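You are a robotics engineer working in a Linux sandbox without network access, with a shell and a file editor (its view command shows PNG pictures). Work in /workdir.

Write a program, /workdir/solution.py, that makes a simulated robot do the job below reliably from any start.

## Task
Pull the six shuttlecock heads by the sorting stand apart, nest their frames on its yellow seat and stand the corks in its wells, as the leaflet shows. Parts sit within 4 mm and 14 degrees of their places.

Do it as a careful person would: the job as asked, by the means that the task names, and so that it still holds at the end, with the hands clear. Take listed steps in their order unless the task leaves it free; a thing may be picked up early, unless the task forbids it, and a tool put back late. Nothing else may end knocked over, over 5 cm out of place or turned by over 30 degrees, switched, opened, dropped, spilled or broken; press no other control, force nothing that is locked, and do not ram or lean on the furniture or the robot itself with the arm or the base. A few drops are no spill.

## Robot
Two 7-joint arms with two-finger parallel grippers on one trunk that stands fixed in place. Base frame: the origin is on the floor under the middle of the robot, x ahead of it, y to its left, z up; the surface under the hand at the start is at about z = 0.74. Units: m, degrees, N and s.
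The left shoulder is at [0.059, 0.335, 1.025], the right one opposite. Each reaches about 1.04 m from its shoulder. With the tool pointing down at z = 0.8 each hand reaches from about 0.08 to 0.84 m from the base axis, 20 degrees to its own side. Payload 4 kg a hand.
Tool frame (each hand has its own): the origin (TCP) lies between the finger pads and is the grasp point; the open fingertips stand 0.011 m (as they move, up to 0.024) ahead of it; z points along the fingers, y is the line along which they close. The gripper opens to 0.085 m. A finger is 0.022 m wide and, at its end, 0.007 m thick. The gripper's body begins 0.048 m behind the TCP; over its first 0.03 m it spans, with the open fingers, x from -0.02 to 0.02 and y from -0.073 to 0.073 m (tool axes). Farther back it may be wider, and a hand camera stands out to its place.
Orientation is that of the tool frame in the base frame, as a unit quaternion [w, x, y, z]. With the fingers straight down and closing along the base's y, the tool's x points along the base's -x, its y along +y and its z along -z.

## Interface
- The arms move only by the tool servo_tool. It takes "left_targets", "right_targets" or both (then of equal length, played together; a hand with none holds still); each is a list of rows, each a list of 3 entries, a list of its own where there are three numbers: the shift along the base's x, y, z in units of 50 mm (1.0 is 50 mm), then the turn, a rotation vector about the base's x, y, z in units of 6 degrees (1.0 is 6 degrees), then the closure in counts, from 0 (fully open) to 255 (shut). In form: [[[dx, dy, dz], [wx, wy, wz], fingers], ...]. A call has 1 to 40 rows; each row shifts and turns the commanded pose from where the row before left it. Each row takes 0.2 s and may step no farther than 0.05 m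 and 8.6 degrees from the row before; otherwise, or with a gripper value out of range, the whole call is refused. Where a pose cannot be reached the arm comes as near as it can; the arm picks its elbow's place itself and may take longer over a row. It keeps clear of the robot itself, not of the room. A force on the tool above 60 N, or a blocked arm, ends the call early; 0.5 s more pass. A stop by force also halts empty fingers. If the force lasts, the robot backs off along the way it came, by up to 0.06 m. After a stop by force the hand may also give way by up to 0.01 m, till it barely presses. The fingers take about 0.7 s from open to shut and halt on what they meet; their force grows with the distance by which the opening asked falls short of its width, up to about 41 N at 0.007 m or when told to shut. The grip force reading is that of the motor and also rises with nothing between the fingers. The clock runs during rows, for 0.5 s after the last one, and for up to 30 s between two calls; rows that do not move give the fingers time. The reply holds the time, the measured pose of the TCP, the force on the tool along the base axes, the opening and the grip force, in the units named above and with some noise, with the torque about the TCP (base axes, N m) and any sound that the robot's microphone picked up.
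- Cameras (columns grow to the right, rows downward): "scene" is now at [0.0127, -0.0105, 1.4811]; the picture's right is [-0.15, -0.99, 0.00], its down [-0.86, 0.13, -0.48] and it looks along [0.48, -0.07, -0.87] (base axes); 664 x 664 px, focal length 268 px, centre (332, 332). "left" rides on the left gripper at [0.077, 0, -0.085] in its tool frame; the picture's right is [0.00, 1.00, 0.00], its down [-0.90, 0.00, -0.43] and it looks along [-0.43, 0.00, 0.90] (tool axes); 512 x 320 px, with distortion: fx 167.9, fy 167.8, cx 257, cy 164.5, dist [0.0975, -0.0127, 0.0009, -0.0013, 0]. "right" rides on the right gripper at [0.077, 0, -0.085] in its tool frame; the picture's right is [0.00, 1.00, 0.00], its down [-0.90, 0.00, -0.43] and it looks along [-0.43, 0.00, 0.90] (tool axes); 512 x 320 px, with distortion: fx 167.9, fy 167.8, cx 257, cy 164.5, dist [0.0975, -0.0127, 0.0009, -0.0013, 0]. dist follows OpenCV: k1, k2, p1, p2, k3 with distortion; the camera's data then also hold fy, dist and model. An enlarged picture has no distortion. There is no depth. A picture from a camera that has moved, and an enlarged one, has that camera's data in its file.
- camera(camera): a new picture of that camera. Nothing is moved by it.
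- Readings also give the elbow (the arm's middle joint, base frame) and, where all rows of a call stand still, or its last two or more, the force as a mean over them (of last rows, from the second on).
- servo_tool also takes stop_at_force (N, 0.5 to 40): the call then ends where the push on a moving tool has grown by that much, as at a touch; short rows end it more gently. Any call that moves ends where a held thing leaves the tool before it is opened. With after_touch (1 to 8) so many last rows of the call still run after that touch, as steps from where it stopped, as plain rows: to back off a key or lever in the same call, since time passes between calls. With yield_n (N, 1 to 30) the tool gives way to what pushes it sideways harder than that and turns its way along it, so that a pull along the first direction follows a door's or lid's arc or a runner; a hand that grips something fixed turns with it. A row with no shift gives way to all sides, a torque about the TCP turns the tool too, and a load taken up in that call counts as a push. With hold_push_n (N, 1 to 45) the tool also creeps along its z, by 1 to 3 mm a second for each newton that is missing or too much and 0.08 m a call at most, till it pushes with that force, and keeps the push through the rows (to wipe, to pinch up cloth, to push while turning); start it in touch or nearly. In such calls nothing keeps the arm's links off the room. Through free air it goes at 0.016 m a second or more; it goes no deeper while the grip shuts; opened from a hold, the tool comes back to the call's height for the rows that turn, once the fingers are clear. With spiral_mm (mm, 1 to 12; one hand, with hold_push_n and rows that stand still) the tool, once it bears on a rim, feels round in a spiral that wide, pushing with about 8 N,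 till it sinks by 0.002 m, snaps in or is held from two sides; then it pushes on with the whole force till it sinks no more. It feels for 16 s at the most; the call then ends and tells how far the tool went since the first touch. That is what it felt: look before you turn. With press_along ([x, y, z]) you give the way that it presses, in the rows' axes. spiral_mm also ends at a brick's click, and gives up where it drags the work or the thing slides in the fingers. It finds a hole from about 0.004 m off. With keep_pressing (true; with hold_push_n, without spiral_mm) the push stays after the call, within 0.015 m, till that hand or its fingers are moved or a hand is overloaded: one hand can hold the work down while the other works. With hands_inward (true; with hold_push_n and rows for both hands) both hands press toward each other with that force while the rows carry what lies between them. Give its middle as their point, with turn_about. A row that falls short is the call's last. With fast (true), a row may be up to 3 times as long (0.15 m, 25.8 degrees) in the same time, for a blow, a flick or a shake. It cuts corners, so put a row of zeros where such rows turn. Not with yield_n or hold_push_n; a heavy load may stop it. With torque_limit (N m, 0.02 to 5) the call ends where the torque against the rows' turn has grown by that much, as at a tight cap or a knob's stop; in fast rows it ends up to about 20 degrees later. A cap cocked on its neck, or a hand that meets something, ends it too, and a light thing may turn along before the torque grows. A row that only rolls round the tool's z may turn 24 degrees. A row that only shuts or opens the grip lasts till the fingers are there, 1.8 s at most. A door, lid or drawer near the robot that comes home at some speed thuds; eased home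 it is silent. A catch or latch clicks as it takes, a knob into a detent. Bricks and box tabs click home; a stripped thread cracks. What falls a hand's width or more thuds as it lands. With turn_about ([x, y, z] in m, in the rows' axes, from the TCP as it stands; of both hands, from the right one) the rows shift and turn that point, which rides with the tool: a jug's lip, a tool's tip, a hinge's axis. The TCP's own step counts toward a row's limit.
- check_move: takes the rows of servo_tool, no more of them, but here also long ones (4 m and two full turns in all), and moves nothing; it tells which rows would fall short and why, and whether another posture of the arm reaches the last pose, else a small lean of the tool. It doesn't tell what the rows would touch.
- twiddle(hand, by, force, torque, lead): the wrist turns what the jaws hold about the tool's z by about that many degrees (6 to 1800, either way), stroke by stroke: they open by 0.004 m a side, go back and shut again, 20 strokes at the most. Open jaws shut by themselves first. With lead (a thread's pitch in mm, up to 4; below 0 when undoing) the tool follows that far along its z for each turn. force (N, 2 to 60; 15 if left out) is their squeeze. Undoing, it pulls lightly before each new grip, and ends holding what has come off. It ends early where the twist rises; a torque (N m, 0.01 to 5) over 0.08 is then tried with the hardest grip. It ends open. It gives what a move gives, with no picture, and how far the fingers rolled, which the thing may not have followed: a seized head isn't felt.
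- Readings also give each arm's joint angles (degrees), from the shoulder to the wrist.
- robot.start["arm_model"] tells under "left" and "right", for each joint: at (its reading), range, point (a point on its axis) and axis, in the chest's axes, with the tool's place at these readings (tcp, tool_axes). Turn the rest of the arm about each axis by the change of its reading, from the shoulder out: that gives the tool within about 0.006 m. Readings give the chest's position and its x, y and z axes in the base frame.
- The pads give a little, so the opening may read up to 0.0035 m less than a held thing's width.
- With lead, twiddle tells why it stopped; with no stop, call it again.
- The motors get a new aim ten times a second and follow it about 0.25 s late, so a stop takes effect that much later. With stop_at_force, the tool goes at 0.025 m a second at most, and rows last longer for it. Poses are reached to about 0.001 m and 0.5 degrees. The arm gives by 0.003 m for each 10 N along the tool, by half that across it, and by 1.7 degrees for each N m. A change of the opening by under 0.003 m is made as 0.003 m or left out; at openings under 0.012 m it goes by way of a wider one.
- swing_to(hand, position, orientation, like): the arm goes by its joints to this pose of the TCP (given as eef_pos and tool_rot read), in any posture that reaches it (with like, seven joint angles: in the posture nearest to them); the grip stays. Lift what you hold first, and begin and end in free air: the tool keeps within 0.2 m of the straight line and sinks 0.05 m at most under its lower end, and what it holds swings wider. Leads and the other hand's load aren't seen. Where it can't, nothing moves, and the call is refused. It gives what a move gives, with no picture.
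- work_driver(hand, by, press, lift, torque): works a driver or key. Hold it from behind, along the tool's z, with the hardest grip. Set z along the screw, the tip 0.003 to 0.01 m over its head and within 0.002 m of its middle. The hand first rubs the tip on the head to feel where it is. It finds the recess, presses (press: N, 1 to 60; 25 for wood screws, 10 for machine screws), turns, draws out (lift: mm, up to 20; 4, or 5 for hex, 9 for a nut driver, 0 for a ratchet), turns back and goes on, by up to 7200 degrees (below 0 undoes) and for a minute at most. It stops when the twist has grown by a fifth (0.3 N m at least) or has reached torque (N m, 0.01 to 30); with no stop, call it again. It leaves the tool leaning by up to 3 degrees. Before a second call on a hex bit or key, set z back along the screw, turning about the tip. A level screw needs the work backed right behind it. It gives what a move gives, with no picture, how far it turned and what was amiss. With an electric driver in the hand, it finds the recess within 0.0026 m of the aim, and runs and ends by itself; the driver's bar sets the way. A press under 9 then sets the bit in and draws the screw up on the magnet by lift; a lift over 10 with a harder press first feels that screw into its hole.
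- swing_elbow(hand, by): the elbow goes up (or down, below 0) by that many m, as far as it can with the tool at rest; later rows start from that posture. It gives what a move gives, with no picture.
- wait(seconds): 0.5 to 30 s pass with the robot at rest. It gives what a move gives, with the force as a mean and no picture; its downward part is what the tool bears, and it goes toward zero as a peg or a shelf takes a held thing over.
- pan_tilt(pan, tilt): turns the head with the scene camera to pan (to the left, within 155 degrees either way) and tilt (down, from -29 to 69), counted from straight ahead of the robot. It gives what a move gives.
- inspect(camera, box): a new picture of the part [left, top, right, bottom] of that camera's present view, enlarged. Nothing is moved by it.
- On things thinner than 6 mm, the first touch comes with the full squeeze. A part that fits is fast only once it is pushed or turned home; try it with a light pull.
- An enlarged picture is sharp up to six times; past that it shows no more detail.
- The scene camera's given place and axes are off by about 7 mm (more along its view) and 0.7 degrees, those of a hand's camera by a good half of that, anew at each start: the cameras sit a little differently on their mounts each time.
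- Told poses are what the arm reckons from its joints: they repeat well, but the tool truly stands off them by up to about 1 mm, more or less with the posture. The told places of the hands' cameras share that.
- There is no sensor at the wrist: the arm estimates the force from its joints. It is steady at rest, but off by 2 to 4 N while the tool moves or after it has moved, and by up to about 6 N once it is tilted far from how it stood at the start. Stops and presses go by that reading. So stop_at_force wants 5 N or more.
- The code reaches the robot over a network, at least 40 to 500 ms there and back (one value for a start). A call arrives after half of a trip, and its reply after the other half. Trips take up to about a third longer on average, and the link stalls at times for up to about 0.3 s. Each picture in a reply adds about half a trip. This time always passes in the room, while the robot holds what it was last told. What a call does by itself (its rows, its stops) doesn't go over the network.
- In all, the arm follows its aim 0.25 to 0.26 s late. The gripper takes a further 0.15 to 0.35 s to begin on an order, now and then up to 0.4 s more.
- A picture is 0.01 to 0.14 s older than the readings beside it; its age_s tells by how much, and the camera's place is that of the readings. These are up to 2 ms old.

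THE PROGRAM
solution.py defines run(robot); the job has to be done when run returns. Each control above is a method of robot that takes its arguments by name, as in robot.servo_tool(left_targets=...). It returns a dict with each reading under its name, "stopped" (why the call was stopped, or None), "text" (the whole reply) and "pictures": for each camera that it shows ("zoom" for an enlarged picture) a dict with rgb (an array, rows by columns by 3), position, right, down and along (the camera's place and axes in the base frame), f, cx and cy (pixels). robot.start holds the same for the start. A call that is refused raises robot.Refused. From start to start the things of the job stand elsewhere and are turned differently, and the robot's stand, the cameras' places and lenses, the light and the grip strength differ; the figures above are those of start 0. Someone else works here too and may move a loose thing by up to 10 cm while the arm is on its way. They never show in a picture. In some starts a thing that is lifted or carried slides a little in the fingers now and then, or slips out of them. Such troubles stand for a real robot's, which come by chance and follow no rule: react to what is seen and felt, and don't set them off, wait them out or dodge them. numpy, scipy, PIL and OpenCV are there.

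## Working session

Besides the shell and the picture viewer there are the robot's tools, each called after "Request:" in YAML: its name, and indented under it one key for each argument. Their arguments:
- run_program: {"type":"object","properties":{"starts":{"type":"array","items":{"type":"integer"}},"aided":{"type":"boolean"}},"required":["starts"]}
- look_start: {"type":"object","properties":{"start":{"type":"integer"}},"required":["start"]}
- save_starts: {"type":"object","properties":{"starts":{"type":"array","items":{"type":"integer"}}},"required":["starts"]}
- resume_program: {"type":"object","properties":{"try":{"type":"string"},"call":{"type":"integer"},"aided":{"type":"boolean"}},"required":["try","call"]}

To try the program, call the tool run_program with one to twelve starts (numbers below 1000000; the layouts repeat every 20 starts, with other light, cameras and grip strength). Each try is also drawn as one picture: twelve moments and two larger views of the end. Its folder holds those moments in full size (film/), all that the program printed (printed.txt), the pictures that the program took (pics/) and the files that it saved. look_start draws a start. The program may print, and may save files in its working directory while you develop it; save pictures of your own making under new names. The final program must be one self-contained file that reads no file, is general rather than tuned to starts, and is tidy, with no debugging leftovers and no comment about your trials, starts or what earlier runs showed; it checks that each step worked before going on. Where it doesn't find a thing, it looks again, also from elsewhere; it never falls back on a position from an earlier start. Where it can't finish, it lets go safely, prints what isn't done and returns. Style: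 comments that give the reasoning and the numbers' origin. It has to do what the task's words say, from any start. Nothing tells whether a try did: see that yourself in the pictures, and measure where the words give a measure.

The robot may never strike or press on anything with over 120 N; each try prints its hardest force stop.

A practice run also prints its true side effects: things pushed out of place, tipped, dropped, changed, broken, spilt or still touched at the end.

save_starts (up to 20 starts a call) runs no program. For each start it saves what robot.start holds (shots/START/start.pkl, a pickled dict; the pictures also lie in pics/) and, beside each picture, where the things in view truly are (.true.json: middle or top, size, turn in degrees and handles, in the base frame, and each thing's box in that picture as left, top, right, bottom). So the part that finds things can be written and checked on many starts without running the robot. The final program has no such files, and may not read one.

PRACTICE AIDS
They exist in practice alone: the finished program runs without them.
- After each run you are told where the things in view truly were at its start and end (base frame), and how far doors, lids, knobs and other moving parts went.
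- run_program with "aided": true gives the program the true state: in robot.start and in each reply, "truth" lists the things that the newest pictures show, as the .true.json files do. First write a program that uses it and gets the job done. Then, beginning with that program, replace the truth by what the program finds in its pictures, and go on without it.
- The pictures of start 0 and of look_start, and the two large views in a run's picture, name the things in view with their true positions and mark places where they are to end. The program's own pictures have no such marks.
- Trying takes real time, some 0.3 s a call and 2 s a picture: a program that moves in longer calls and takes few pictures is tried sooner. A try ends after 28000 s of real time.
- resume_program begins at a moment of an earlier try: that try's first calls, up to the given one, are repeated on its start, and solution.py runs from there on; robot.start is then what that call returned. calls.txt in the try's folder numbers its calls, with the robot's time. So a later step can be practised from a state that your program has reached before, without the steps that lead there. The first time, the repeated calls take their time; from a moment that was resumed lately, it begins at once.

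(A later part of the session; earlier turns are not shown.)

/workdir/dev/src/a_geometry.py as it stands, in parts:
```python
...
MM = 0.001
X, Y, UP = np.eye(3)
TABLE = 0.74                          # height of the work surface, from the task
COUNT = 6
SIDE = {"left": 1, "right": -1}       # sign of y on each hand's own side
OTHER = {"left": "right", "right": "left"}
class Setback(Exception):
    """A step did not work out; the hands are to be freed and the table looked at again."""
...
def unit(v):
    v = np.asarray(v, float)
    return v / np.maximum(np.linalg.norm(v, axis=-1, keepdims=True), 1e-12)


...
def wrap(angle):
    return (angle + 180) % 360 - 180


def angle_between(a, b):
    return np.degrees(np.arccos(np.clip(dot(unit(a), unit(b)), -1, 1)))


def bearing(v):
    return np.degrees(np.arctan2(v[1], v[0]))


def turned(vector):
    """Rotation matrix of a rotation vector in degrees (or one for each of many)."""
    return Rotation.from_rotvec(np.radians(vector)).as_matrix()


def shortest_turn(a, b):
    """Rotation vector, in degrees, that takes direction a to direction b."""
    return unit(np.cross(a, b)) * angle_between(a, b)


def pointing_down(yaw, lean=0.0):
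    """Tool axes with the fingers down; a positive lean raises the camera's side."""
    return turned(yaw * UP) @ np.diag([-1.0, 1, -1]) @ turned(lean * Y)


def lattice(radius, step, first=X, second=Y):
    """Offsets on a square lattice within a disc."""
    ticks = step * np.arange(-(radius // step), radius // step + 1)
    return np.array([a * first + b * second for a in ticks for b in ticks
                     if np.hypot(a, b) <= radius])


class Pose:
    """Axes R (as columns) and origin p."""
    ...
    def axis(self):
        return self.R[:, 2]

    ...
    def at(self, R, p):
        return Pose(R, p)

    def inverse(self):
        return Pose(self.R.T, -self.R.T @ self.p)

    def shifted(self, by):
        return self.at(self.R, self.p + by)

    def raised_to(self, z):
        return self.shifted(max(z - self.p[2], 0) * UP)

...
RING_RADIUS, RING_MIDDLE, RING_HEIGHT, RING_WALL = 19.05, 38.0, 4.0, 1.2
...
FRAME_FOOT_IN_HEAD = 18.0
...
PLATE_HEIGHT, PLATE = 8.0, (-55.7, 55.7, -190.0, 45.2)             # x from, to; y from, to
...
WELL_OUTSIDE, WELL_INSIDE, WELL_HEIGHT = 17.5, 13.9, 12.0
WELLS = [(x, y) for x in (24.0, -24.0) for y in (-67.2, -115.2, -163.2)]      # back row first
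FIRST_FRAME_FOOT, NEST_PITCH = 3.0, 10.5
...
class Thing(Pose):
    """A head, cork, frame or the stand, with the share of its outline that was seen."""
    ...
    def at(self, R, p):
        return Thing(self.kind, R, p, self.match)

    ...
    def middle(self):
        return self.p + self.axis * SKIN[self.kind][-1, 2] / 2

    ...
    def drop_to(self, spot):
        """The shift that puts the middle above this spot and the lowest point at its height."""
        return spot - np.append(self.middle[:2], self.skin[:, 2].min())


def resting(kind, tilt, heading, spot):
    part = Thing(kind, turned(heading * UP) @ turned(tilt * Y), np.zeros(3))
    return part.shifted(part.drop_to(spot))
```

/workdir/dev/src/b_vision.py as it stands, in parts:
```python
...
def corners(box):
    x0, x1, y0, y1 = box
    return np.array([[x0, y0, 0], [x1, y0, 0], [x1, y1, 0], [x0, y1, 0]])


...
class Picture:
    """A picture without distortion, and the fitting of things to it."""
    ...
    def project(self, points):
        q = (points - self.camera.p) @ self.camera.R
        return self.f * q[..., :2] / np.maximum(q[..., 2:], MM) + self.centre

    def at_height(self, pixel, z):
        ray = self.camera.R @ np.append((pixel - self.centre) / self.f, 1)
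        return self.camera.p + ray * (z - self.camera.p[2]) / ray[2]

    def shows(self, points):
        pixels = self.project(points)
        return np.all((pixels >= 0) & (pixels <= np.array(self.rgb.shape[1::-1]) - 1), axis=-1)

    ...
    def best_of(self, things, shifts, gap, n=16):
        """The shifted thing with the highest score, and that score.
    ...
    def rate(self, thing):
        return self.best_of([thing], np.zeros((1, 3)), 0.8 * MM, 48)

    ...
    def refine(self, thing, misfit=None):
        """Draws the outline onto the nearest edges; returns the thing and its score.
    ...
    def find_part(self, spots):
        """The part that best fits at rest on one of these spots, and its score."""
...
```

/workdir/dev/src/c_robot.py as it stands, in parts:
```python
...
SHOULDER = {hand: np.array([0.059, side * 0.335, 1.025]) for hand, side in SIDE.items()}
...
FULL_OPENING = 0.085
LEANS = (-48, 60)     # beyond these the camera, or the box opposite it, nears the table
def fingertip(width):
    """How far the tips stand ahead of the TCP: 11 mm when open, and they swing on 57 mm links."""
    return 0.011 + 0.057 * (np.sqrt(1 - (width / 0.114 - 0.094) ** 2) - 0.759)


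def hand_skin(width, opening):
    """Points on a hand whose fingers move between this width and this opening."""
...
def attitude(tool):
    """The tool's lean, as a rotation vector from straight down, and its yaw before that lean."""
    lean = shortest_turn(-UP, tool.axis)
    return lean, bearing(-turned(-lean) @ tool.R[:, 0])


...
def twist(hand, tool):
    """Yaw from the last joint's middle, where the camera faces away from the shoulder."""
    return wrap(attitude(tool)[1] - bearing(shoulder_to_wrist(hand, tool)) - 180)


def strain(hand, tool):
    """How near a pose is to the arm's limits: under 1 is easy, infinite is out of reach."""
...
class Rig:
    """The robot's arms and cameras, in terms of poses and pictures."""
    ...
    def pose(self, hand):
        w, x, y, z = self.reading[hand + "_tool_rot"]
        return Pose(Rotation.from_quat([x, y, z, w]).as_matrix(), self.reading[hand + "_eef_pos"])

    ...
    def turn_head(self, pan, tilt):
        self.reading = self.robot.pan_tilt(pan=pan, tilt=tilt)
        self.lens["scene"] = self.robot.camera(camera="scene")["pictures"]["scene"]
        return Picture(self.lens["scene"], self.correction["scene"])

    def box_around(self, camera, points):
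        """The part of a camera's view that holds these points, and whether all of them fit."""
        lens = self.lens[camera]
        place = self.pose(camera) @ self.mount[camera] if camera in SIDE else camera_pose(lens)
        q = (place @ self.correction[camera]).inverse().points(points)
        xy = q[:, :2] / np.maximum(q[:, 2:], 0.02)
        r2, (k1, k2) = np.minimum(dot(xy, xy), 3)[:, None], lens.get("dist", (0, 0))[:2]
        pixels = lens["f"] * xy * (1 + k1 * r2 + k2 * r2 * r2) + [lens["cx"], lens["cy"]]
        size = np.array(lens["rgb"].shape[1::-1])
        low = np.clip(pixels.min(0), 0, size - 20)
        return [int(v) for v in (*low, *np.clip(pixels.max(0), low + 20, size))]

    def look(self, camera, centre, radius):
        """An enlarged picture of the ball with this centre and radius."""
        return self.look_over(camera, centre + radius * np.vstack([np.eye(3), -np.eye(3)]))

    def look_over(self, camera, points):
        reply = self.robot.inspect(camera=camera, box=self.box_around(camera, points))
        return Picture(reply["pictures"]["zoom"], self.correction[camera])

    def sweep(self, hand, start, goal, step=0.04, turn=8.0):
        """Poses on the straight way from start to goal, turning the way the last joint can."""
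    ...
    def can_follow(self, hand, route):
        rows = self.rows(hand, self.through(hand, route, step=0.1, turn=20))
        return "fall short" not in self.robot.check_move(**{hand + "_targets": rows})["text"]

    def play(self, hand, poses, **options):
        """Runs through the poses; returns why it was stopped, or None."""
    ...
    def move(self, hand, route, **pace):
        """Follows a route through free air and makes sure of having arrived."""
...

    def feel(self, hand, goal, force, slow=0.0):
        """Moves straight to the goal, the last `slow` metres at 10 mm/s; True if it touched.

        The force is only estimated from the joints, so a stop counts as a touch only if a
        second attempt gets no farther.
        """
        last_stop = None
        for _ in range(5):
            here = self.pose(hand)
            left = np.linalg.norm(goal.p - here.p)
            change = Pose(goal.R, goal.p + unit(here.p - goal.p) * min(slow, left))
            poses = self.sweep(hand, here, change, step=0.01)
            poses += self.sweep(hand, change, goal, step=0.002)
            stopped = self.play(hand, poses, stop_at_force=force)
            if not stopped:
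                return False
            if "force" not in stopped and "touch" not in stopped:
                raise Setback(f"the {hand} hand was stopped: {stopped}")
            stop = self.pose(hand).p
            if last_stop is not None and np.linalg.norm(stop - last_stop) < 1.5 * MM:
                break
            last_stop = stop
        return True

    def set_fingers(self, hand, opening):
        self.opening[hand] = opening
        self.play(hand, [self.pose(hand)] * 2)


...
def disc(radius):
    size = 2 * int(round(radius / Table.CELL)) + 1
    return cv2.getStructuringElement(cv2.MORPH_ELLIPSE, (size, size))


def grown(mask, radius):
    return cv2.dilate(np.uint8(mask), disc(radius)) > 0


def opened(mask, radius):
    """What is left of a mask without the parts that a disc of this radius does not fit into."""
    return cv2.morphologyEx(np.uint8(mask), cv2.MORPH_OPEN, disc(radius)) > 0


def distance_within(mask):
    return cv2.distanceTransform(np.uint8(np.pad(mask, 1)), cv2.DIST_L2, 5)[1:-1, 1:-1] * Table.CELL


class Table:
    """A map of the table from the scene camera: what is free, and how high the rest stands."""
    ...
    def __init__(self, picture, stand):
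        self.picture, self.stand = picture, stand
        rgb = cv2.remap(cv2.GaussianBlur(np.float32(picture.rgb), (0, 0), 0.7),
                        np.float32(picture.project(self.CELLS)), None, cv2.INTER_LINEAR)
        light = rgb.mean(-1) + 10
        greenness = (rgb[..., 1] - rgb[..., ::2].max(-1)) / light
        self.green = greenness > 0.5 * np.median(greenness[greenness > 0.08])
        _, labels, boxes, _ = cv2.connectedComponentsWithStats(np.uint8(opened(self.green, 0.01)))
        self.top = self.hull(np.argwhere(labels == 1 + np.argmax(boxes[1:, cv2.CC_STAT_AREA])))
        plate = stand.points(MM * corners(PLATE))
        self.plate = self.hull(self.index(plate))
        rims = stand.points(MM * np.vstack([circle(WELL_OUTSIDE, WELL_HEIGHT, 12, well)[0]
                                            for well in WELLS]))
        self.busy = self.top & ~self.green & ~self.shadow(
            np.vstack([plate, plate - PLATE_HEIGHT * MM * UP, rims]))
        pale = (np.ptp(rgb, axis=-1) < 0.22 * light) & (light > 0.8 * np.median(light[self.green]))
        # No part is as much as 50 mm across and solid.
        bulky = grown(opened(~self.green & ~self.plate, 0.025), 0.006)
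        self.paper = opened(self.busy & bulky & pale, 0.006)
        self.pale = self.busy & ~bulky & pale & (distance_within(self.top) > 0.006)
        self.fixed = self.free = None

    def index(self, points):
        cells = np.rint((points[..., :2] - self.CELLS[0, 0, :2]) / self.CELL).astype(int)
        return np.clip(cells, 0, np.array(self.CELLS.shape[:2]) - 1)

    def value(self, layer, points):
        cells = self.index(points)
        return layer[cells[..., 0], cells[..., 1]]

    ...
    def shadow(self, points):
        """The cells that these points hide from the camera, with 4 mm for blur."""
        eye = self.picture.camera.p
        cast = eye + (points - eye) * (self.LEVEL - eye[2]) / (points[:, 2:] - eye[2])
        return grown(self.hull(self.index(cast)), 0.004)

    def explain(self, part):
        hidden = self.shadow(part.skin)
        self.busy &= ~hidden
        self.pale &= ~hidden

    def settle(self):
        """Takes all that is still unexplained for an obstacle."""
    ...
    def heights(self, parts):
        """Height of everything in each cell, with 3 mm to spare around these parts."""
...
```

```bash
cd /workdir/dev/src; python - <<'EOF'
s=open('c_robot.py').read()
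a=s.index('    def feel(self'); b=s.index('    def set_fingers')
s=s[:a]+'''    def feel(self, hand, goal, way, force, slow=0.01):
        """Comes to the goal along `way`, the last `slow` metres at 10 mm/s; True if it touched.

        The force is only estimated from the joints, so a stop counts as a touch only if a
        second attempt gets no farther.
        """
        last_left = np.inf
        left = (goal.p - self.pose(hand).p) @ way
        while last_left - left > 1.5 * MM:
            lined_up = goal.shifted(-way * min(slow, left))
            poses = self.sweep(hand, self.pose(hand), lined_up, step=0.005)
            poses += self.sweep(hand, lined_up, goal, step=0.002)
            stopped = self.play(hand, poses, stop_at_force=force)
            if not stopped:
                return False
            if "left the tool" in stopped:
                raise Setback(f"the {hand} hand lost its part")
            last_left, left = (left if last_left < np.inf else 1), (goal.p - self.pose(hand).p) @ way
        return True

'''+s[b:]
s=s.replace('''        last_left = np.inf
        left = (goal.p - self.pose(hand).p) @ way
        while last_left - left > 1.5 * MM:
            lined_up = goal.shifted(-way * min(slow, left))
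''','''        stops = []
        while len(stops) < 2 or (stops[-1] - stops[-2]) @ way > 1.5 * MM:
            lined_up = goal.shifted(-way * min(slow, (goal.p - self.pose(hand).p) @ way))
''').replace('''            last_left, left = (left if last_left < np.inf else 1), (goal.p - self.pose(hand).p) @ way
''','''            stops.append(self.pose(hand).p)
''')
s=s.replace('"""The part of a camera\'s view that holds these points, and whether all of them fit."""','"""The part of a camera\'s view that holds these points."""')
open('c_robot.py','w').write(s)
EOF
cat > d_job.py <<'EOF'
# --------------------------------------------------------------------------------------- job

SEEN = 0.45           # share of its outline that a part must show to be believed
PLAY = 0.012          # the fingers open this much wider than a part, which is located to 2 mm
HAND_GAP = 0.22       # between the hands, in y: each camera stands out by 0.106
MEETING_TILT = 42     # the head's tilt for the pull, at which both hands lean about equally
PLATE_TOP = TABLE + PLATE_HEIGHT * MM


def grip_site(part):
    """Where along its axis a part is gripped, and how wide it is there."""
    if part.kind == "frame":
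        # By the ring, unless that lies on the table; then by the disc above the stem.
        return (0.008, 0.026) if part.rest == 180 else (0.038, 0.039)
    return (0.012 if part.kind == "head" else 0.0165), 0.026


def grip_styles(part, purpose):
    """Yaw, lean and bite (how far the tips pass the grip site) of each way to take a part.

    The fingers always close across the part's axis. At a yaw equal to the part's heading the
    camera is on the side of its foot, and a positive lean brings the hand toward its top.
    """
    bites = (5.5 * MM, 2.5 * MM)
    if purpose == "pull":
        # The frame's side stays free for the other hand; the short bite clears the stand's plate.
        ways, bites = [(0, 0), (0, -10), (0, 10), (0, -20)], (8 * MM, 3 * MM)
    elif purpose == "turn":
        # The turn is shared between taking and setting down, so the hand never comes near
        # lying flat. What stands on its head is laid on its side first.
        by = part.tilt - (90 if part.rest == 180 else 0)
        ways = [(0, 0.55 * by), (0, 0.46 * by), (180, -0.44 * by), (0, 0.66 * by),
                (180, -0.55 * by)]
    elif purpose == "move":
        ways = [(flip, lean) for lean in (0, 20, -20, 35, -35) for flip in (0, 180)]
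    else:
        ways = [(0, 0)]
        if part.kind == "cork":
            bites = (0.5 * MM,)         # the tips then stay 4 mm above a well's rim
    headings = [bearing(part.axis)] if part.rest % 180 else range(0, 360, 15)
    for (rank, (flip, lean)), heading in itertools.product(enumerate(ways), headings):
        for shallow, bite in enumerate(bites):
            yield 0.3 * rank + 2 * shallow, heading + flip, lean, bite


def holding(held, tilt, yaw, spot):
    """The tool's pose, at this yaw, that has a held part in this tilt on this spot, or None."""
    angle = np.degrees(np.arctan2(held.axis[0], -held.axis[2]))
    lean = angle - np.copysign(tilt, angle)
    if not LEANS[0] <= lean <= LEANS[1]:
        return None
    R = pointing_down(yaw, lean)
    if tilt == 0:
        R = turned(shortest_turn(R @ held.axis, UP)) @ R
    return Pose(R, (Pose(R, np.zeros(3)) @ held).drop_to(spot))


def facing_away(hand, position, turn=0):
    """The tool straight down here, this far turned from the middle of its last joint."""
    return Pose(pointing_down(bearing(SHOULDER[hand] - position) + turn), position)


class Sorter:
    """Keeps track of the parts and does the job step by step."""

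    def __init__(self, robot):
        self.rig = Rig(robot)
        self.stand = self.table = None
        self.heights = self.ceiling = None      # maps: of the things, and for travel above them
        self.loose = []                         # parts that are not yet sorted
        self.nested = []                        # frames on the seat, from the bottom up
        self.wells = [None] * COUNT             # the cork in each well
        self.held = {}                          # hand: its part, in the tool's axes
        self.setbacks = 0                       # since the last step that worked
        self.random = np.random.default_rng(0)

    # ---- the stand and the cameras

    def find_stand(self):
        for hand in SIDE:
            self.rig.move(hand, [self.home(hand)], step=0.05)
        for pan, tilt in ((0, 60), (30, 55), (-30, 55), (0, 40)):
            picture = self.rig.turn_head(pan, tilt)
            stand = picture.find_stand()
            if stand:
                self.stand = Thing("stand", turned(bearing(stand.R[:, 0]) * UP),
                                   picture.at_height(picture.project(stand.p), PLATE_TOP))
                return
        raise Setback("the stand is nowhere to be seen")

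    @property
    def stand_middle(self):
        return self.stand.points(MM * corners(PLATE)).mean(0)

    def viewpoint(self, hand, target, turn):
        """A pose from which the hand's camera has the whole stand in view around this target."""
        toward = unit((SHOULDER[hand] - target) * [1, 1, 0])
        views = [(back, facing_away(hand, target + 0.16 * UP + back * toward, turn))
                 for back in (0.02, 0.06, 0.1, 0.14, 0.18)]
        return min(views, key=lambda view: view[0] / 0.04 + strain(hand, view[1]))[1]

    def calibrate(self):
        """Finds the stand's place together with the mounting errors of the three cameras.

        The stand is level and lies on the table. A hand sees it from two opposite sides, where
        an error of its camera shifts it in opposite ways; the scene camera then follows.
        """
        self.map_table().settle()
        self.update_heights()
        marks = MM * np.vstack([corners(PLATE), corners(PLATE) + WELL_HEIGHT * UP])
        sightings = []

        def sight(camera):
            picture = self.rig.look_over(camera, self.stand.points(1.3 * marks))
            stand = picture.find_stand()
            if stand:
                sightings.append((camera, picture.camera,
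                                  unit((picture.camera.inverse() @ stand).points(marks))))
            return stand is not None

        sight("scene")
        for hand in SIDE:
            good = 0
            for turn in (90, -90, 0, 135, -135):
                self.hover(hand, self.viewpoint(hand, self.stand_middle, turn))
                good += sight(hand)
                if good == 2:
                    break
            else:
                raise Setback(f"the {hand} camera does not find the stand")
            self.go_home(hand)

        def unpack(x):
            fixes = {camera: Pose(turned(fix[3:]), fix[:3] * MM)
                     for camera, fix in zip(("scene", *SIDE), x[3:].reshape(3, 6))}
            return Thing("stand", turned(x[2] * UP), [x[0] * MM, x[1] * MM, PLATE_TOP]), fixes

        def misfit(x):
            # The mountings are good to 7 mm and 0.7 degrees, or half of that; a mark to 0.4 mm.
            stand, fixes = unpack(x)
            errors = [x[3:] / np.repeat([5, 0.5, 3, 0.3, 3, 0.3], 3)]
            for camera, place, rays in sightings:
                q = ((place @ fixes[camera]).inverse() @ stand).points(marks)
                errors.append(np.cross(q, rays).ravel() / (0.4 * MM))
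            return np.concatenate(errors)

        start = [*self.stand.p[:2] / MM, bearing(self.stand.R[:, 0])] + [0] * 18
        self.stand, self.rig.correction = unpack(least_squares(misfit, start).x)

    # ---- the parts

    @property
    def sorted_parts(self):
        return self.nested + [cork for cork in self.wells if cork]

    def map_table(self):
        # The heads lie within 0.35 m of the stand, and may be moved by another 0.1 m.
        view = self.stand_middle + [[-0.12, 0.46, 0], [-0.12, -0.46, 0], [-0.32, 0, 0]]
        self.table = Table(self.rig.look_over("scene", view), self.stand)
        return self.table

    def update_heights(self, but=None):
        parts = self.loose + self.sorted_parts
        self.heights = self.table.heights([part for part in parts if part is not but])
        # Travel keeps 12 mm above all within half a row's length, and always above a frame.
        tops = cv2.dilate(self.table.heights(parts), disc(0.022))
        self.ceiling = np.maximum(tops, TABLE + 0.04) + 0.012

    def survey(self):
        """Brings the map and the list of loose parts up to date, with both hands out of view."""
        for hand in SIDE:
            self.go_home(hand)
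        table = self.map_table()
        self.loose = [part for part in self.loose if table.picture.rate(part)[0].match > SEEN]
        for part in self.loose + self.sorted_parts:
            table.explain(part)
        table.pale &= np.linalg.norm(table.CELLS - self.stand_middle, axis=-1) < 0.48
        close_up = None
        while True:
            # Frames are mostly holes, so pale cells within 8 mm count as one patch.
            _, labels = cv2.connectedComponents(np.uint8(grown(table.pale, 0.004)))
            areas = np.bincount(labels[table.pale], minlength=1) * (table.CELL / MM) ** 2
            if areas.max() < 120:       # square mm; the least that a part shows is twice that
                break
            patch = labels == np.argmax(areas)
            patch &= np.linalg.norm(table.CELLS - table.CELLS[patch][0], axis=-1) < 0.08
            spots = table.CELLS[::2, ::2][patch[::2, ::2]] * [1, 1, 0] + TABLE * UP
            if close_up is None or not close_up.shows(spots + lattice(0.031, 0.03)[:, None]).all():
                close_up = self.rig.look("scene", spots.mean(0), 0.18)      # about sixfold
            part, _ = close_up.find_part(spots)
            fresh = all(np.linalg.norm(part.middle - known.middle) > 0.015 for known in self.loose)
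            if part.match > SEEN and fresh and (table.shadow(part.skin) & table.pale).any():
                self.loose.append(part)
                table.explain(part)
            else:
                table.pale &= ~patch
        table.settle()
        self.update_heights()

    def look_closely(self, hand, tool, part):
        """Finds the part again, from 60 mm behind the pose in which it is to be gripped."""
        self.rig.opening[hand] = FULL_OPENING
        self.hover(hand, tool.shifted(-0.06 * tool.axis))
        picture = self.rig.look(hand, part.middle, 0.05)
        spot = np.append(part.middle[:2], part.skin[:, 2].min())
        found, _ = picture.find_part(spot + lattice(0.016, 0.002))
        self.loose.remove(part)
        if found.match < SEEN:
            raise Setback(f"the {part.kind} is no longer where it was")
        self.loose.append(found)
        return found

    def examine(self, hand, camera=None):
        """Measures how the part sits in the fingers, between which it can slide and swivel."""
        if self.rig.width(hand) < 0.015:
            raise Setback(f"the {hand} hand lost its part")
        tool = self.rig.pose(hand)
        part, pad = tool @ self.held[hand], tool.points([0, 0, 0.017])
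        picture = self.rig.look(camera or hand, part.middle, 0.042)
        swivels = [turned(angle * tool.R[:, 1]) for angle in range(-40, 41, 4)]
        guess, _ = picture.best_of([part.at(R @ part.R, pad + R @ (part.p - pad)) for R in swivels],
                                   lattice(0.0125, 0.002, tool.R[:, 0], tool.axis), 1.5 * MM, 24)

        def off_centre(thing):
            held = tool.inverse() @ thing
            return np.array([held.axis[1] / np.radians(2), held.middle[1] / MM])

        found, score = picture.refine(guess, off_centre)
        self.held[hand] = tool.inverse() @ found
        return score

    # ---- moving about

    def home(self, hand):
        """Beside the scene camera's view, and above everything on the table."""
        return facing_away(hand, np.array([0.43, SIDE[hand] * 0.48, 1.03]))

    def go_home(self, hand):
        if np.linalg.norm(self.rig.pose(hand).p - self.home(hand).p) > 0.02:
            self.hover(hand, self.home(hand))

    def clearance(self, tool, skin, heights):
        points = tool.points(skin)
        return np.min(points[:, 2] - self.table.value(heights, points))

    def route(self, hand, goal):
        """Up, across and down again, to the goal or as low above it as travel is safe."""
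        if hand in self.held:
            width = self.rig.width(hand)
            skin = np.vstack([hand_skin(width, width), self.held[hand].skin])
        else:
            skin = hand_skin(0.026, FULL_OPENING)
        here = self.rig.pose(hand)
        safe = [tool.p[2] - self.clearance(tool, skin, self.ceiling)
                for tool in [here] + self.rig.sweep(hand, here, goal)]
        route = [here.raised_to(max(safe)), goal.raised_to(max(safe)), goal.raised_to(safe[-1])]
        if route[1].p[2] - route[2].p[2] < 0.01:
            route.pop()
        return route if route[0].p[2] > here.p[2] + 2 * MM else route[1:]

    def hover(self, hand, goal):
        self.rig.move(hand, self.route(hand, goal), step=0.035 if hand in self.held else 0.048)

    def fits(self, hand, tool, skin):
        """Whether the hand, with this skin, can be at this pose among the things."""
        gap = SIDE[hand] * (tool.p[1] - self.rig.pose(OTHER[hand]).p[1])
        near = self.rig.pose(OTHER[hand]).p[2] < 1.0 and gap < HAND_GAP
        return (not near and strain(hand, tool) < np.inf
                and self.clearance(tool, skin, self.heights) > 1.5 * MM)

    def reachable(self, hand, tool):
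        return self.rig.can_follow(hand, self.route(hand, tool) + [tool])

    def ranked(self, options):
        """Sorts by the cost in front; after a setback, chance makes for a different attempt."""
        return sorted(options, key=lambda option: option[0] + self.setbacks * self.random.random())

    # ---- taking a part

    def grips(self, part, purpose, hands=SIDE):
        """The hands and tool poses that can take this part, the easiest first."""
        station, width = grip_site(part)
        skin, options = hand_skin(width, width + PLAY), []
        for cost, yaw, lean, bite in grip_styles(part, purpose):
            R = pointing_down(yaw, lean)
            tool = Pose(R, part.p + station * part.axis - (fingertip(width) - bite) * R[:, 2])
            for hand in hands:
                by = wrap(yaw - attitude(self.rig.pose(hand))[1])
                options.append((cost + strain(hand, tool) + abs(by) / 180, hand, tool))
        return ((hand, tool) for _, hand, tool in self.ranked(options)
                if self.fits(hand, tool, skin))

    def plan_grip(self, part, purpose, hands=SIDE):
        self.update_heights(but=part)
        if purpose == "sort":
            place = self.place_for(part.kind)
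            hands = [hand for hand in hands
                     if strain(hand, facing_away(hand, place + 0.1 * UP)) < np.inf]
        for hand, tool in itertools.islice(self.grips(part, purpose, hands), 8):
            if self.reachable(hand, tool):
                return hand, tool
        return None

    def take(self, hand, tool, part):
        width = grip_site(part)[1]
        self.rig.opening[hand] = width + PLAY
        self.hover(hand, tool)
        self.rig.feel(hand, tool, -UP, force=8, slow=0.006)
        if self.rig.pose(hand).p[2] > tool.p[2] + 2.5 * MM:
            raise Setback(f"the fingers met something above the {part.kind}")
        self.rig.set_fingers(hand, 0)
        if not -4 * MM < self.rig.width(hand) - width < (9 if part.rest == 180 else 3) * MM:
            self.rig.set_fingers(hand, width + PLAY)
            raise Setback(f"the fingers missed the {part.kind}")
        self.loose.remove(part)
        self.held[hand] = self.rig.pose(hand).inverse() @ part

    # ---- setting a part down

    def aim(self, hand, place, skin):
        tool = holding(self.held[hand], *place)
        return tool if tool and self.fits(hand, tool, skin) else None

    def set_down(self, hand, places, too_high):
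        """Puts the held part at the first of places() that works, by touch; returns the part.

        A place is the part's tilt, the tool's yaw and the spot that the part is to rest on.
        """
        width = self.rig.width(hand)
        skin, place = hand_skin(width, width + PLAY), None
        for _ in range(4):
            tool = place and self.aim(hand, place, skin)
            if not tool:
                options = ((place, self.aim(hand, place, skin)) for place in places())
                options = itertools.islice((option for option in options if option[1]), 12)
                place, tool = next((option for option in options
                                    if self.reachable(hand, option[1])), (None, None))
            if not tool:
                raise Setback(f"there is no place for the {self.held[hand].kind}")
            self.hover(hand, tool)
            before = self.held[hand]
            self.examine(hand)
            tool = self.aim(hand, place, skin)
            if tool and np.abs(self.held[hand].axis - before.axis).max() < 0.1:
                break
        else:
            raise Setback(f"the {self.held[hand].kind} does not stay put in the fingers")
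        # Aim 6 mm too deep, but not so deep that the fingers would land.
        deeper = min(6 * MM, self.clearance(tool, skin, self.heights))
        self.rig.feel(hand, tool.shifted(-deeper * UP), -UP, force=6, slow=deeper + 0.012)
        if self.rig.pose(hand).p[2] > tool.p[2] + too_high:
            raise Setback(f"the {self.held[hand].kind} met something above its place")
        part = self.rig.pose(hand) @ self.held.pop(hand)
        self.rig.set_fingers(hand, width + PLAY)
        return part

    def parking_places(self, hand):
        """Places on free table: upright if the grip allows it, else lying ready for the next grip."""
        held, table, here = self.held[hand], self.table, self.rig.pose(hand)
        spots = table.CELLS[::6, ::6].reshape(-1, 3) * [1, 1, 0] + TABLE * UP
        room = table.value(distance_within(table.free & (self.heights == TABLE)), spots)
        edge = table.value(distance_within(table.top), spots)
        usable = (room > (0.05 if held.kind == "head" else 0.036)) & (edge > 0.055)
        usable &= np.linalg.norm(spots - self.stand_middle, axis=1) < 0.36
        # Best are spots with room, well in from the edge, near by and in reach of both hands.
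        far = np.maximum(*(np.linalg.norm(spots - at, axis=1) for at in SHOULDER.values())) > 0.71
        cost = ((np.maximum(0.055 - room, 0) / 0.012) ** 2 + (np.maximum(0.09 - edge, 0) / 0.02) ** 2
                + np.linalg.norm(spots - here.p, axis=1) / 0.15 + 3 * far)
        spots = [spot for _, spot in self.ranked(zip(cost[usable], spots[usable]))]
        tilts = {"cork": (0, 79, 92), "frame": (0, 76, 92), "head": (82, 92, 55)}[held.kind]
        for tilt in tilts:
            if not holding(held, tilt, 0, np.zeros(3)):
                continue
            for spot in spots:
                tools = [(yaw, holding(held, tilt, yaw, spot)) for yaw in range(0, 360, 30)]
                costs = [strain(hand, tool) + abs(wrap(yaw - attitude(here)[1])) / 120
                         for yaw, tool in tools]
                for cost, (yaw, tool) in self.ranked(zip(costs, tools)):
                    part = tool @ held
                    if cost < 5 and (tilt == 0 or any(self.grips(part, self.purpose(part)))):
                        yield tilt, yaw, spot

    def park(self, hand):
        part = self.set_down(hand, lambda: self.parking_places(hand), too_high=6 * MM)
        spot = np.append(part.middle[:2], TABLE)
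        self.loose.append(resting(part.kind, part.rest, bearing(part.axis), spot))
        self.update_heights()

    # ---- pulling a head apart

    def meeting_spot(self):
        """Where both hands work at ease, above table that would catch a falling part."""
        spots = np.array([(x, y, TABLE) for x in np.arange(0.35, 0.53, 0.02)
                          for y in (0, 0.03, -0.03)])
        edge = self.table.value(distance_within(self.table.top), spots)
        room = self.table.value(distance_within(self.table.free), spots)
        return spots[np.argmax(np.minimum(edge, 0.14) + np.minimum(room, 0.07) - 0.1 * spots[:, 0])]

    def pull_apart(self, hand):
        """The holding hand and its helper lean apart in a V; the helper draws the frame off."""
        helper, yaw, spot = OTHER[hand], -90 * SIDE[hand], self.meeting_spot()
        leaning = pointing_down(yaw, MEETING_TILT)

        def on_ring(back=0.0):
            head = self.rig.pose(hand) @ self.held[hand]
            ring = (FRAME_FOOT_IN_HEAD + RING_MIDDLE) * MM
            # The tips pass the ring by 7 mm; the camera is on the inside of the V.
            return Pose(turned(shortest_turn(leaning[:, 2], -head.axis)) @ leaning,
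                        head.p + (ring + fingertip(0.039) - 0.007 + back) * head.axis)

        self.hover(hand, holding(self.held[hand], MEETING_TILT, yaw, spot + 0.07 * UP))
        self.rig.opening[helper] = 0.06
        self.hover(helper, on_ring(back=0.05))
        self.examine(hand, camera=helper)
        grip = on_ring()
        if self.held[hand].match < 0.3 or angle_between(grip.axis, leaning[:, 2]) > 20:
            raise Setback("the head sits askew in the fingers")
        self.rig.move(helper, [on_ring(back=0.025)], step=0.02)
        trouble = self.rig.feel(helper, grip, grip.axis, force=10, slow=0.004)
        if not trouble:
            self.rig.set_fingers(helper, 0)
            trouble = abs(self.rig.width(helper) - 0.039) > 3 * MM
        if not trouble:
            head_in = {h: self.rig.pose(h).inverse() @ self.rig.pose(hand) @ self.held[hand]
                       for h in SIDE}
            # The stem is 5 mm long, but the arms give some 20 mm before it pops out.
            pull = self.rig.sweep(helper, grip, grip.shifted(-0.05 * grip.axis), step=0.004)
            self.rig.play(helper, pull)
            gripping = [h for h in SIDE if self.rig.width(h) > 0.015]
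            drawn = (grip.p - self.rig.pose(helper).p) @ grip.axis
            trouble = len(gripping) == 2 and drawn < 0.04
        if trouble:
            self.rig.set_fingers(helper, 0.06)
            self.rig.move(helper, [grip.shifted(-0.06 * grip.axis)], step=0.02)
            raise Setback("the frame did not come off")
        cork, frame = head_in[hand], head_in[helper]
        self.held = {hand: Thing("cork", cork.R, cork.p),
                     helper: Thing("frame", frame.R, frame.p + FRAME_FOOT_IN_HEAD * MM * frame.axis)}
        if len(gripping) == 1:
            # One hand has slipped off: the other holds either its own part or the whole head.
            h = gripping[0]
            score, part = self.examine(h), self.held[h]
            self.held[h] = head_in[h]
            if self.examine(h) < score:
                self.held[h] = part
        if len(gripping) < 2:
            raise Setback("a hand slipped off in the pull")
        self.hover(hand, Pose(pointing_down(yaw), spot + SIDE[hand] * (HAND_GAP + 0.01) * Y))
        self.park(helper)
        self.go_home(helper)
        self.park(hand)

    # ---- sorting

    def place_for(self, kind):
        """Where the foot of the next frame or cork belongs."""
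        if kind == "cork":
            return self.stand.points(MM * np.append(WELLS[self.wells.index(None)], 0))
        return self.stand.p + (FIRST_FRAME_FOOT + NEST_PITCH * len(self.nested)) * MM * UP

    def sort(self, hand):
        kind = self.held[hand].kind
        place = self.place_for(kind)

        def places():
            tools = [(yaw, holding(self.held[hand], 0, yaw, place)) for yaw in range(0, 360, 15)]
            now = attitude(self.rig.pose(hand))[1]
            options = [(strain(hand, tool) + abs(wrap(yaw - now)) / 120, yaw)
                       for yaw, tool in tools if tool]
            return ((0, yaw, place) for _, yaw in self.ranked(options))

        part = self.set_down(hand, places, too_high=3.5 * MM)
        self.loose.append(part)
        self.update_heights()
        tool = self.rig.pose(hand)
        self.hover(hand, tool.shifted(0.05 * UP))
        picture = self.rig.look(hand, part.middle, 0.045)
        found, _ = picture.refine(picture.best_of([part], lattice(0.0045, 0.001), MM, 24)[0])
        self.loose[-1] = found
        if found.match < 0.3 or np.linalg.norm(found.p - place) > 3.5 * MM or found.tilt > 10:
            raise Setback(f"the {kind} does not sit in its place")
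        self.loose.pop()
        if kind == "frame":
            self.nested.append(found)
        else:
            self.wells[self.wells.index(None)] = found

    # ---- the whole job

    @staticmethod
    def purpose(part):
        if part.kind == "head":
            return "pull" if part.rest == 82 else "turn"
        return "turn" if part.rest else "sort"

    def due(self):
        """The loose parts whose turn it is: fallen ones, then heads, frames and corks."""
        def stage(part):
            return 0 if self.purpose(part) == "turn" else 1 + ("head", "frame", "cork").index(part.kind)

        first = min(map(stage, self.loose))
        return [part for _, part in self.ranked((np.linalg.norm(part.p[:2]) / 0.1, part)
                                                for part in self.loose if stage(part) == first)]

    def step(self):
        """Does one thing with one part; if it can't be got at as it is, it is moved first."""
        parts = self.due()
        for part, purpose in [(p, self.purpose(p)) for p in parts] + [(p, "move") for p in parts]:
            plan = self.plan_grip(part, purpose)
            if plan:
                break
        else:
            raise Setback(f"no hand can get at the {parts[0].kind}")
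        seen = self.look_closely(*plan, part)
        if (seen.kind, seen.rest) != (part.kind, part.rest):
            return
        plan = self.plan_grip(seen, purpose, hands=plan[:1])
        if not plan:
            raise Setback(f"there is no room to grip the {seen.kind}")
        self.take(*plan, seen)
        {"pull": self.pull_apart, "sort": self.sort}.get(purpose, self.park)(plan[0])

    def free_hands(self):
        """Sets down what is still held, after the empty hands have made way."""
        self.held = {hand: part for hand, part in self.held.items() if self.rig.width(hand) > 0.015}
        for hand in sorted(SIDE, key=lambda hand: hand in self.held):
            if hand in self.held:
                self.park(hand)
            self.go_home(hand)

    def work(self):
        self.find_stand()
        self.calibrate()
        for _ in range(70):             # 24 steps do the job if nothing goes wrong
            try:
                self.free_hands()
                self.survey()
                if not self.loose:
                    return
                self.step()
                self.setbacks = 0
            except Setback as setback:
                print(f"Trying again: {setback}.")
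                self.setbacks += 1
                if self.setbacks > 6:
                    return


def run(robot):
    sorter = Sorter(robot)
    sorter.work()
EOF
cd ..; cat > debug.py <<'EOF'


# ---- development only
import time as _time, traceback as _tb, pickle as _pk
np.set_printoptions(precision=1, suppress=True, linewidth=200)
def _d(t): return '%s m%s t%.0f h%.0f q%.2f'%(t.kind,(t.middle*1000).round(1) if t.kind!='stand' else (t.p*1000).round(1),t.tilt,bearing(t.axis),t.match)
_S={}
def _wrap(cls,name,after):
    f=getattr(cls,name)
    def g(self,*a,**k):
        r=f(self,*a,**k); after(self,r,*a,**k); return r
    setattr(cls,name,g)
def _T(rig): return 't%.0f'%rig.reading['time']
_wrap(Sorter,'calibrate',lambda s,r:print(_T(s.rig),'stand',s.stand.p*1000,'%.2f'%bearing(s.stand.R[:,0]),{k:(v.p*1000,Rotation.from_matrix(v.R).as_rotvec()*1000) for k,v in s.rig.correction.items()}))
def _sv(s,r):
    _S['n']=_S.get('n',0)+1
    print(_T(s.rig),'SURVEY',_S['n'],' '.join('%s%d:%.2f'%(t.kind[0],t.rest,s.table.picture.rate(t)[0].match) for t in s.loose),'nested',len(s.nested),'wells',sum(c is not None for c in s.wells))
    h=s.heights; im=cv2.applyColorMap(np.uint8(np.clip((h-TABLE)/0.12,0,1)**0.6*255),cv2.COLORMAP_JET); im[~s.table.top]//=3
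    cv2.imwrite('map%02d.png'%_S['n'],im[::-1,::-1])
_wrap(Sorter,'survey',_sv)
_wrap(Sorter,'look_closely',lambda s,r,hand,tool,part:print('  close',hand,_d(r),'d',(r.middle-part.middle)*1000,'%.0f'%angle_between(r.axis,part.axis)))
_wrap(Sorter,'take',lambda s,r,hand,tool,part:print('  take',hand,'lean %.0f tw %.0f'%(angle_between(tool.axis,-UP),twist(hand,tool)),'err',(s.rig.pose(hand).p-tool.p)*1000,'w',s.rig.width(hand),'J',np.array(s.rig.reading[hand+'_joint angles']).round()))
_ex=Sorter.examine
def _examine(s,hand,camera=None):
    b=s.held.get(hand); r=_ex(s,hand,camera); a=s.held[hand]
    print('  exam',hand,a.kind,'d',(a.middle-b.middle)*1000,'ang %.1f q%.2f'%(angle_between(a.axis,b.axis),a.match)); return r
Sorter.examine=_examine
_pl=Rig.play
def _play(s,hand,poses,**k):
    r=_pl(s,hand,poses,**k); t=s.reading['text']
    extra=[l for l in t.split('\n') if l.startswith('heard')]
    if r or extra: print('    ',hand,'stop:',(r or '')[:90],extra,'left',(poses[-1].p-s.pose(hand).p)*1000,'F',s.reading[hand+'_wrist_force'])
    return r
Rig.play=_play
_cf=Rig.can_follow
def _can(s,hand,route):
    r=_cf(s,hand,route)
    if not r: print('    unreachable',hand,route[-1].p*1000,'tw %.0f lean %.0f strain %.1f'%(twist(hand,route[-1]),angle_between(route[-1].axis,-UP),strain(hand,route[-1])))
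    return r
Rig.can_follow=_can
_wrap(Sorter,'set_down',lambda s,r,hand,*a,**k:print('  down',hand,_d(r),'low %.1f'%(r.skin[:,2].min()*1000),'lean %.0f'%angle_between(s.rig.pose(hand).axis,-UP)))
_wrap(Sorter,'sort',lambda s,r,hand:print('  sorted',[_d(t) for t in (s.nested[-1:]+[c for c in s.wells if c][-1:])]))
_run=run
def run(robot):
    t=_time.process_time()
    try: _run(robot)
    except Exception: print(_tb.format_exc())
    print('cpu %.0f'%(_time.process_time()-t))
EOF
cat > build.sh <<'EOF'
#!/bin/bash
cd /workdir/dev
cat src/a_geometry.py src/b_vision.py src/c_robot.py src/d_job.py > final.py
if [ "$1" = final ]; then cp final.py ../solution.py; else cat final.py debug.py $1 > ../solution.py; fi
python -m pyflakes final.py 2>/dev/null; python -c "import ast;ast.parse(open('../solution.py').read())"; wc -l final.py
EOF
chmod +x build.sh; ./build.sh; cat > tv2.py <<'EOF'
exec(open('final.py').read())
import pickle,time
def load(f): return pickle.load(open(f,'rb'))
I=Pose(np.eye(3),np.zeros(3))
pic=Picture(load('../runs/010_start0/sc.pkl'),I); st=pic.find_stand()
st=Thing('stand',np.eye(3),pic.at_height(pic.project(st.p),PLATE_TOP))
t=time.time(); T=Table(pic,st); T.settle(); print(time.time()-t)
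im=cv2.applyColorMap(np.uint8(np.clip((T.fixed-TABLE)/0.12,0,1)**0.6*255),cv2.COLORMAP_JET); im[~T.top]//=3; im[T.pale]=255
cv2.imwrite('m.png',im[::-1,::-1]); print(len(hand_skin(0.026,0.04)))
EOF
python tv2.py
```

```text
1325 final.py
0.1487717628479004
1840
```

View /workdir/dev/m.png

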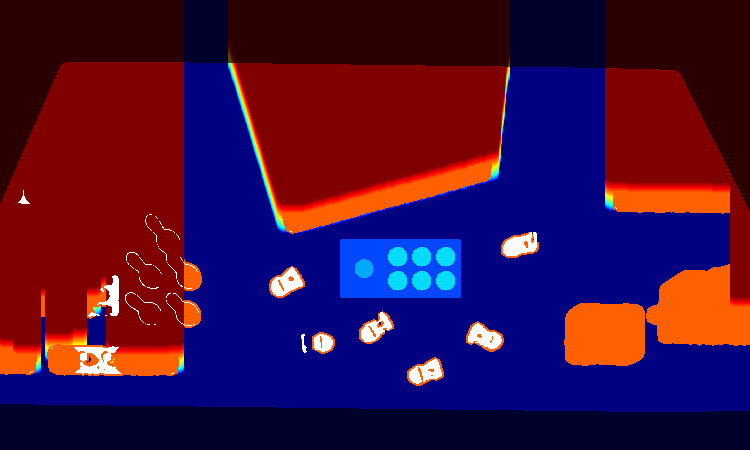

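```bash
cd /workdir/dev; python - <<'EOF'
s=open('src/c_robot.py').read()
s=s.replace('''        self.paper = opened(self.busy & bulky & pale, 0.006)
''','''        # Leaflets are pale, and so tall that they hide the table far behind the stand.
        _, labels = cv2.connectedComponents(np.uint8(self.busy & bulky))
        tall = np.isin(labels, labels[self.CELLS[..., 0] > stand.p[0] + 0.25]) & (labels > 0)
        self.paper = opened(tall & pale, 0.006)
''')
open('src/c_robot.py','w').write(s)
EOF
./build.sh
```

```text
1328 final.py
```

Request:
run_program:
  starts: [0]

```text
start 0: the program ran to its end; ended at 274 s after 154 calls; force stops 0; side effects: none; picture: runs/011_start0/film.png
truly, at the start (base frame, m): used cork middle [0.43, 0.195, 0.753], turned -63.0 degrees; used frame middle [0.442, 0.171, 0.757], turned -63.0 degrees; used cork middle [0.321, 0.098, 0.753], turned 97.0 degrees; used frame middle [0.318, 0.124, 0.757], turned 97.0 degrees; used cork middle [0.338, 0.013, 0.753], turned -54.0 degrees; used frame middle [0.354, -0.008, 0.757], turned -54.0 degrees; used cork middle [0.256, -0.084, 0.753], turned -71.0 degrees; used frame middle [0.265, -0.109, 0.757], turned -71.0 degrees; used cork middle [0.327, -0.24, 0.753], turned 72.0 degrees; used frame middle [0.335, -0.215, 0.757], turned 72.0 degrees; used cork middle [0.516, -0.271, 0.753], turned -77.0 degrees; used frame middle [0.522, -0.297, 0.757], turned -77.0 degrees; setting cone middle [0.45, 0.375, 0.775], turned 90.0 degrees; leaflet middle [0.698, 0.0, 0.873], turned -74.0 degrees; setting cone middle [0.52, 0.415, 0.775], turned 90.0 degrees; setting cone middle [0.375, 0.375, 0.775], turned 90.0 degrees
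truly, at the end (base frame, m): used cork middle [0.43, 0.195, 0.753], turned -63.0 degrees; used frame middle [0.442, 0.171, 0.757], turned -63.0 degrees; used cork middle [0.316, 0.071, 0.753], turned -92.0 degrees; used frame middle [0.316, 0.045, 0.757], turned -92.0 degrees; used cork middle [0.384, 0.108, 0.751], turned -120.0 degrees; used frame middle [0.316, -0.03, 0.76], turned -90.0 degrees; used cork middle [0.342, 0.219, 0.751], turned 120.0 degrees; used frame middle [0.352, -0.102, 0.76], turned -90.0 degrees; used cork middle [0.327, -0.24, 0.753], turned 72.0 degrees; used frame middle [0.335, -0.215, 0.757], turned 72.0 degrees; used cork middle [0.516, -0.271, 0.753], turned -77.0 degrees; used frame middle [0.522, -0.297, 0.757], turned -77.0 degrees; red thumb nut middle [0.39, -0.6, 0.864], turned -90.0 degrees; setting cone middle [0.45, 0.45, 0.775], turned 90.0 degrees; setting cone middle [0.375, 0.45, 0.775], turned 90.0 degrees; scrap tray middle [0.34, -0.46, 0.755], turned -90.0 degrees
[316.2 -30.  758.5] t0 h-174 q0.77 low 738.4 lean 9
  exam left cork d [-8.9  0.1 -1.4] ang 7.8 q0.57
  exam left cork d [ 0.2 -0.   0.2] ang 1.6 q0.61
     left stop: stopped in row 18 (left hand): the force on the tool changed by as much as was asked; the  [] left [ 0.1 -0.1 -3.5] F [0.1, -0.3, 1.4]
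     left stop: stopped in row 3 (left hand): the force on the tool changed by as much as was asked; the c [] left [-0.   0.1 -3.5] F [-0.6, -0.5, 0.5]
  down left cork m[388.  113.9 752.4] t79 h-120 q0.61 low 739.4 lean 6
t201 SURVEY 4 h82:0.76 h82:0.74 h82:0.76 h82:0.93 f0:0.59 c0:0.87 f0:0.50 c79:0.82 nested 0 wells 0
  close left cork m[387.2 113.1 753.2] t79 h-120 q0.92 d [-0.8 -0.9  0.2] 0
  take left lean 36 tw 120 err [0.4 0.1 0.2] w 0.0261 J [  87.   56.   44.  107.   -4.   43. -111.]
  exam left cork d [ 4.6  0.5 -7.4] ang 6.1 q0.38
     left stop: stopped in row 17 (left hand): the force on the tool changed by as much as was asked; the  [] left [ 0.5  0.2 -6.3] F [1.3, 0.1, 0.3]
     left stop: stopped in row 3 (left hand): the force on the tool changed by as much as was asked; the c [] left [ 0.   0.4 -6.4] F [1.6, 0.4, 2.9]
  down left cork m[388.  113.7 755.9] t0 h-151 q0.38 low 744.4 lean 36
t227 SURVEY 5 h82:0.76 h82:0.74 h82:0.77 h82:0.93 f0:0.58 c0:0.87 f0:0.51 c0:0.86 nested 0 wells 0
  close right head m[319.3 114.5 755.7] t81 h97 q0.84 d [ 2.  -0.2 -0.1] 1
  take right lean 0 tw -142 err [0.5 0.4 0.8] w 0.0255 J [  34.   54.  -43.   94. -135.  -51.    2.]
Trying again: the right hand fell short of its pose.
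    unreachable right [332.2  54.7 770.4] tw -55 lean 1 strain 0.1
    unreachable right [323.5  68.4 770.4] tw 3 lean 1 strain 0.1
    unreachable right [329.7  62.7 770.4] tw -26 lean 1 strain 0.1
  exam right head d [-0.8 -1.1  0. ] ang 0.2 q0.60
     right stop: stopped in row 19 (right hand): the force on the tool changed by as much as was asked; the [] left [-0.2  0.3 -6.1] F [0.2, -0.9, 3.0]
     right stop: stopped in row 5 (right hand): the force on the tool changed by as much as was asked; the  [] left [ 0.2  0.1 -6. ] F [0.3, -1.0, 1.7]
  down right head m[315.8  53.8 755.9] t82 h-90 q0.60 low 740.4 lean 1
Trying again: the right hand fell short of its pose.
Trying again: the right hand fell short of its pose.
Trying again: the right hand fell short of its pose.
Trying again: the right hand fell short of its pose.
Trying again: the right hand fell short of its pose.
Trying again: the right hand fell short of its pose.
cpu 8
```

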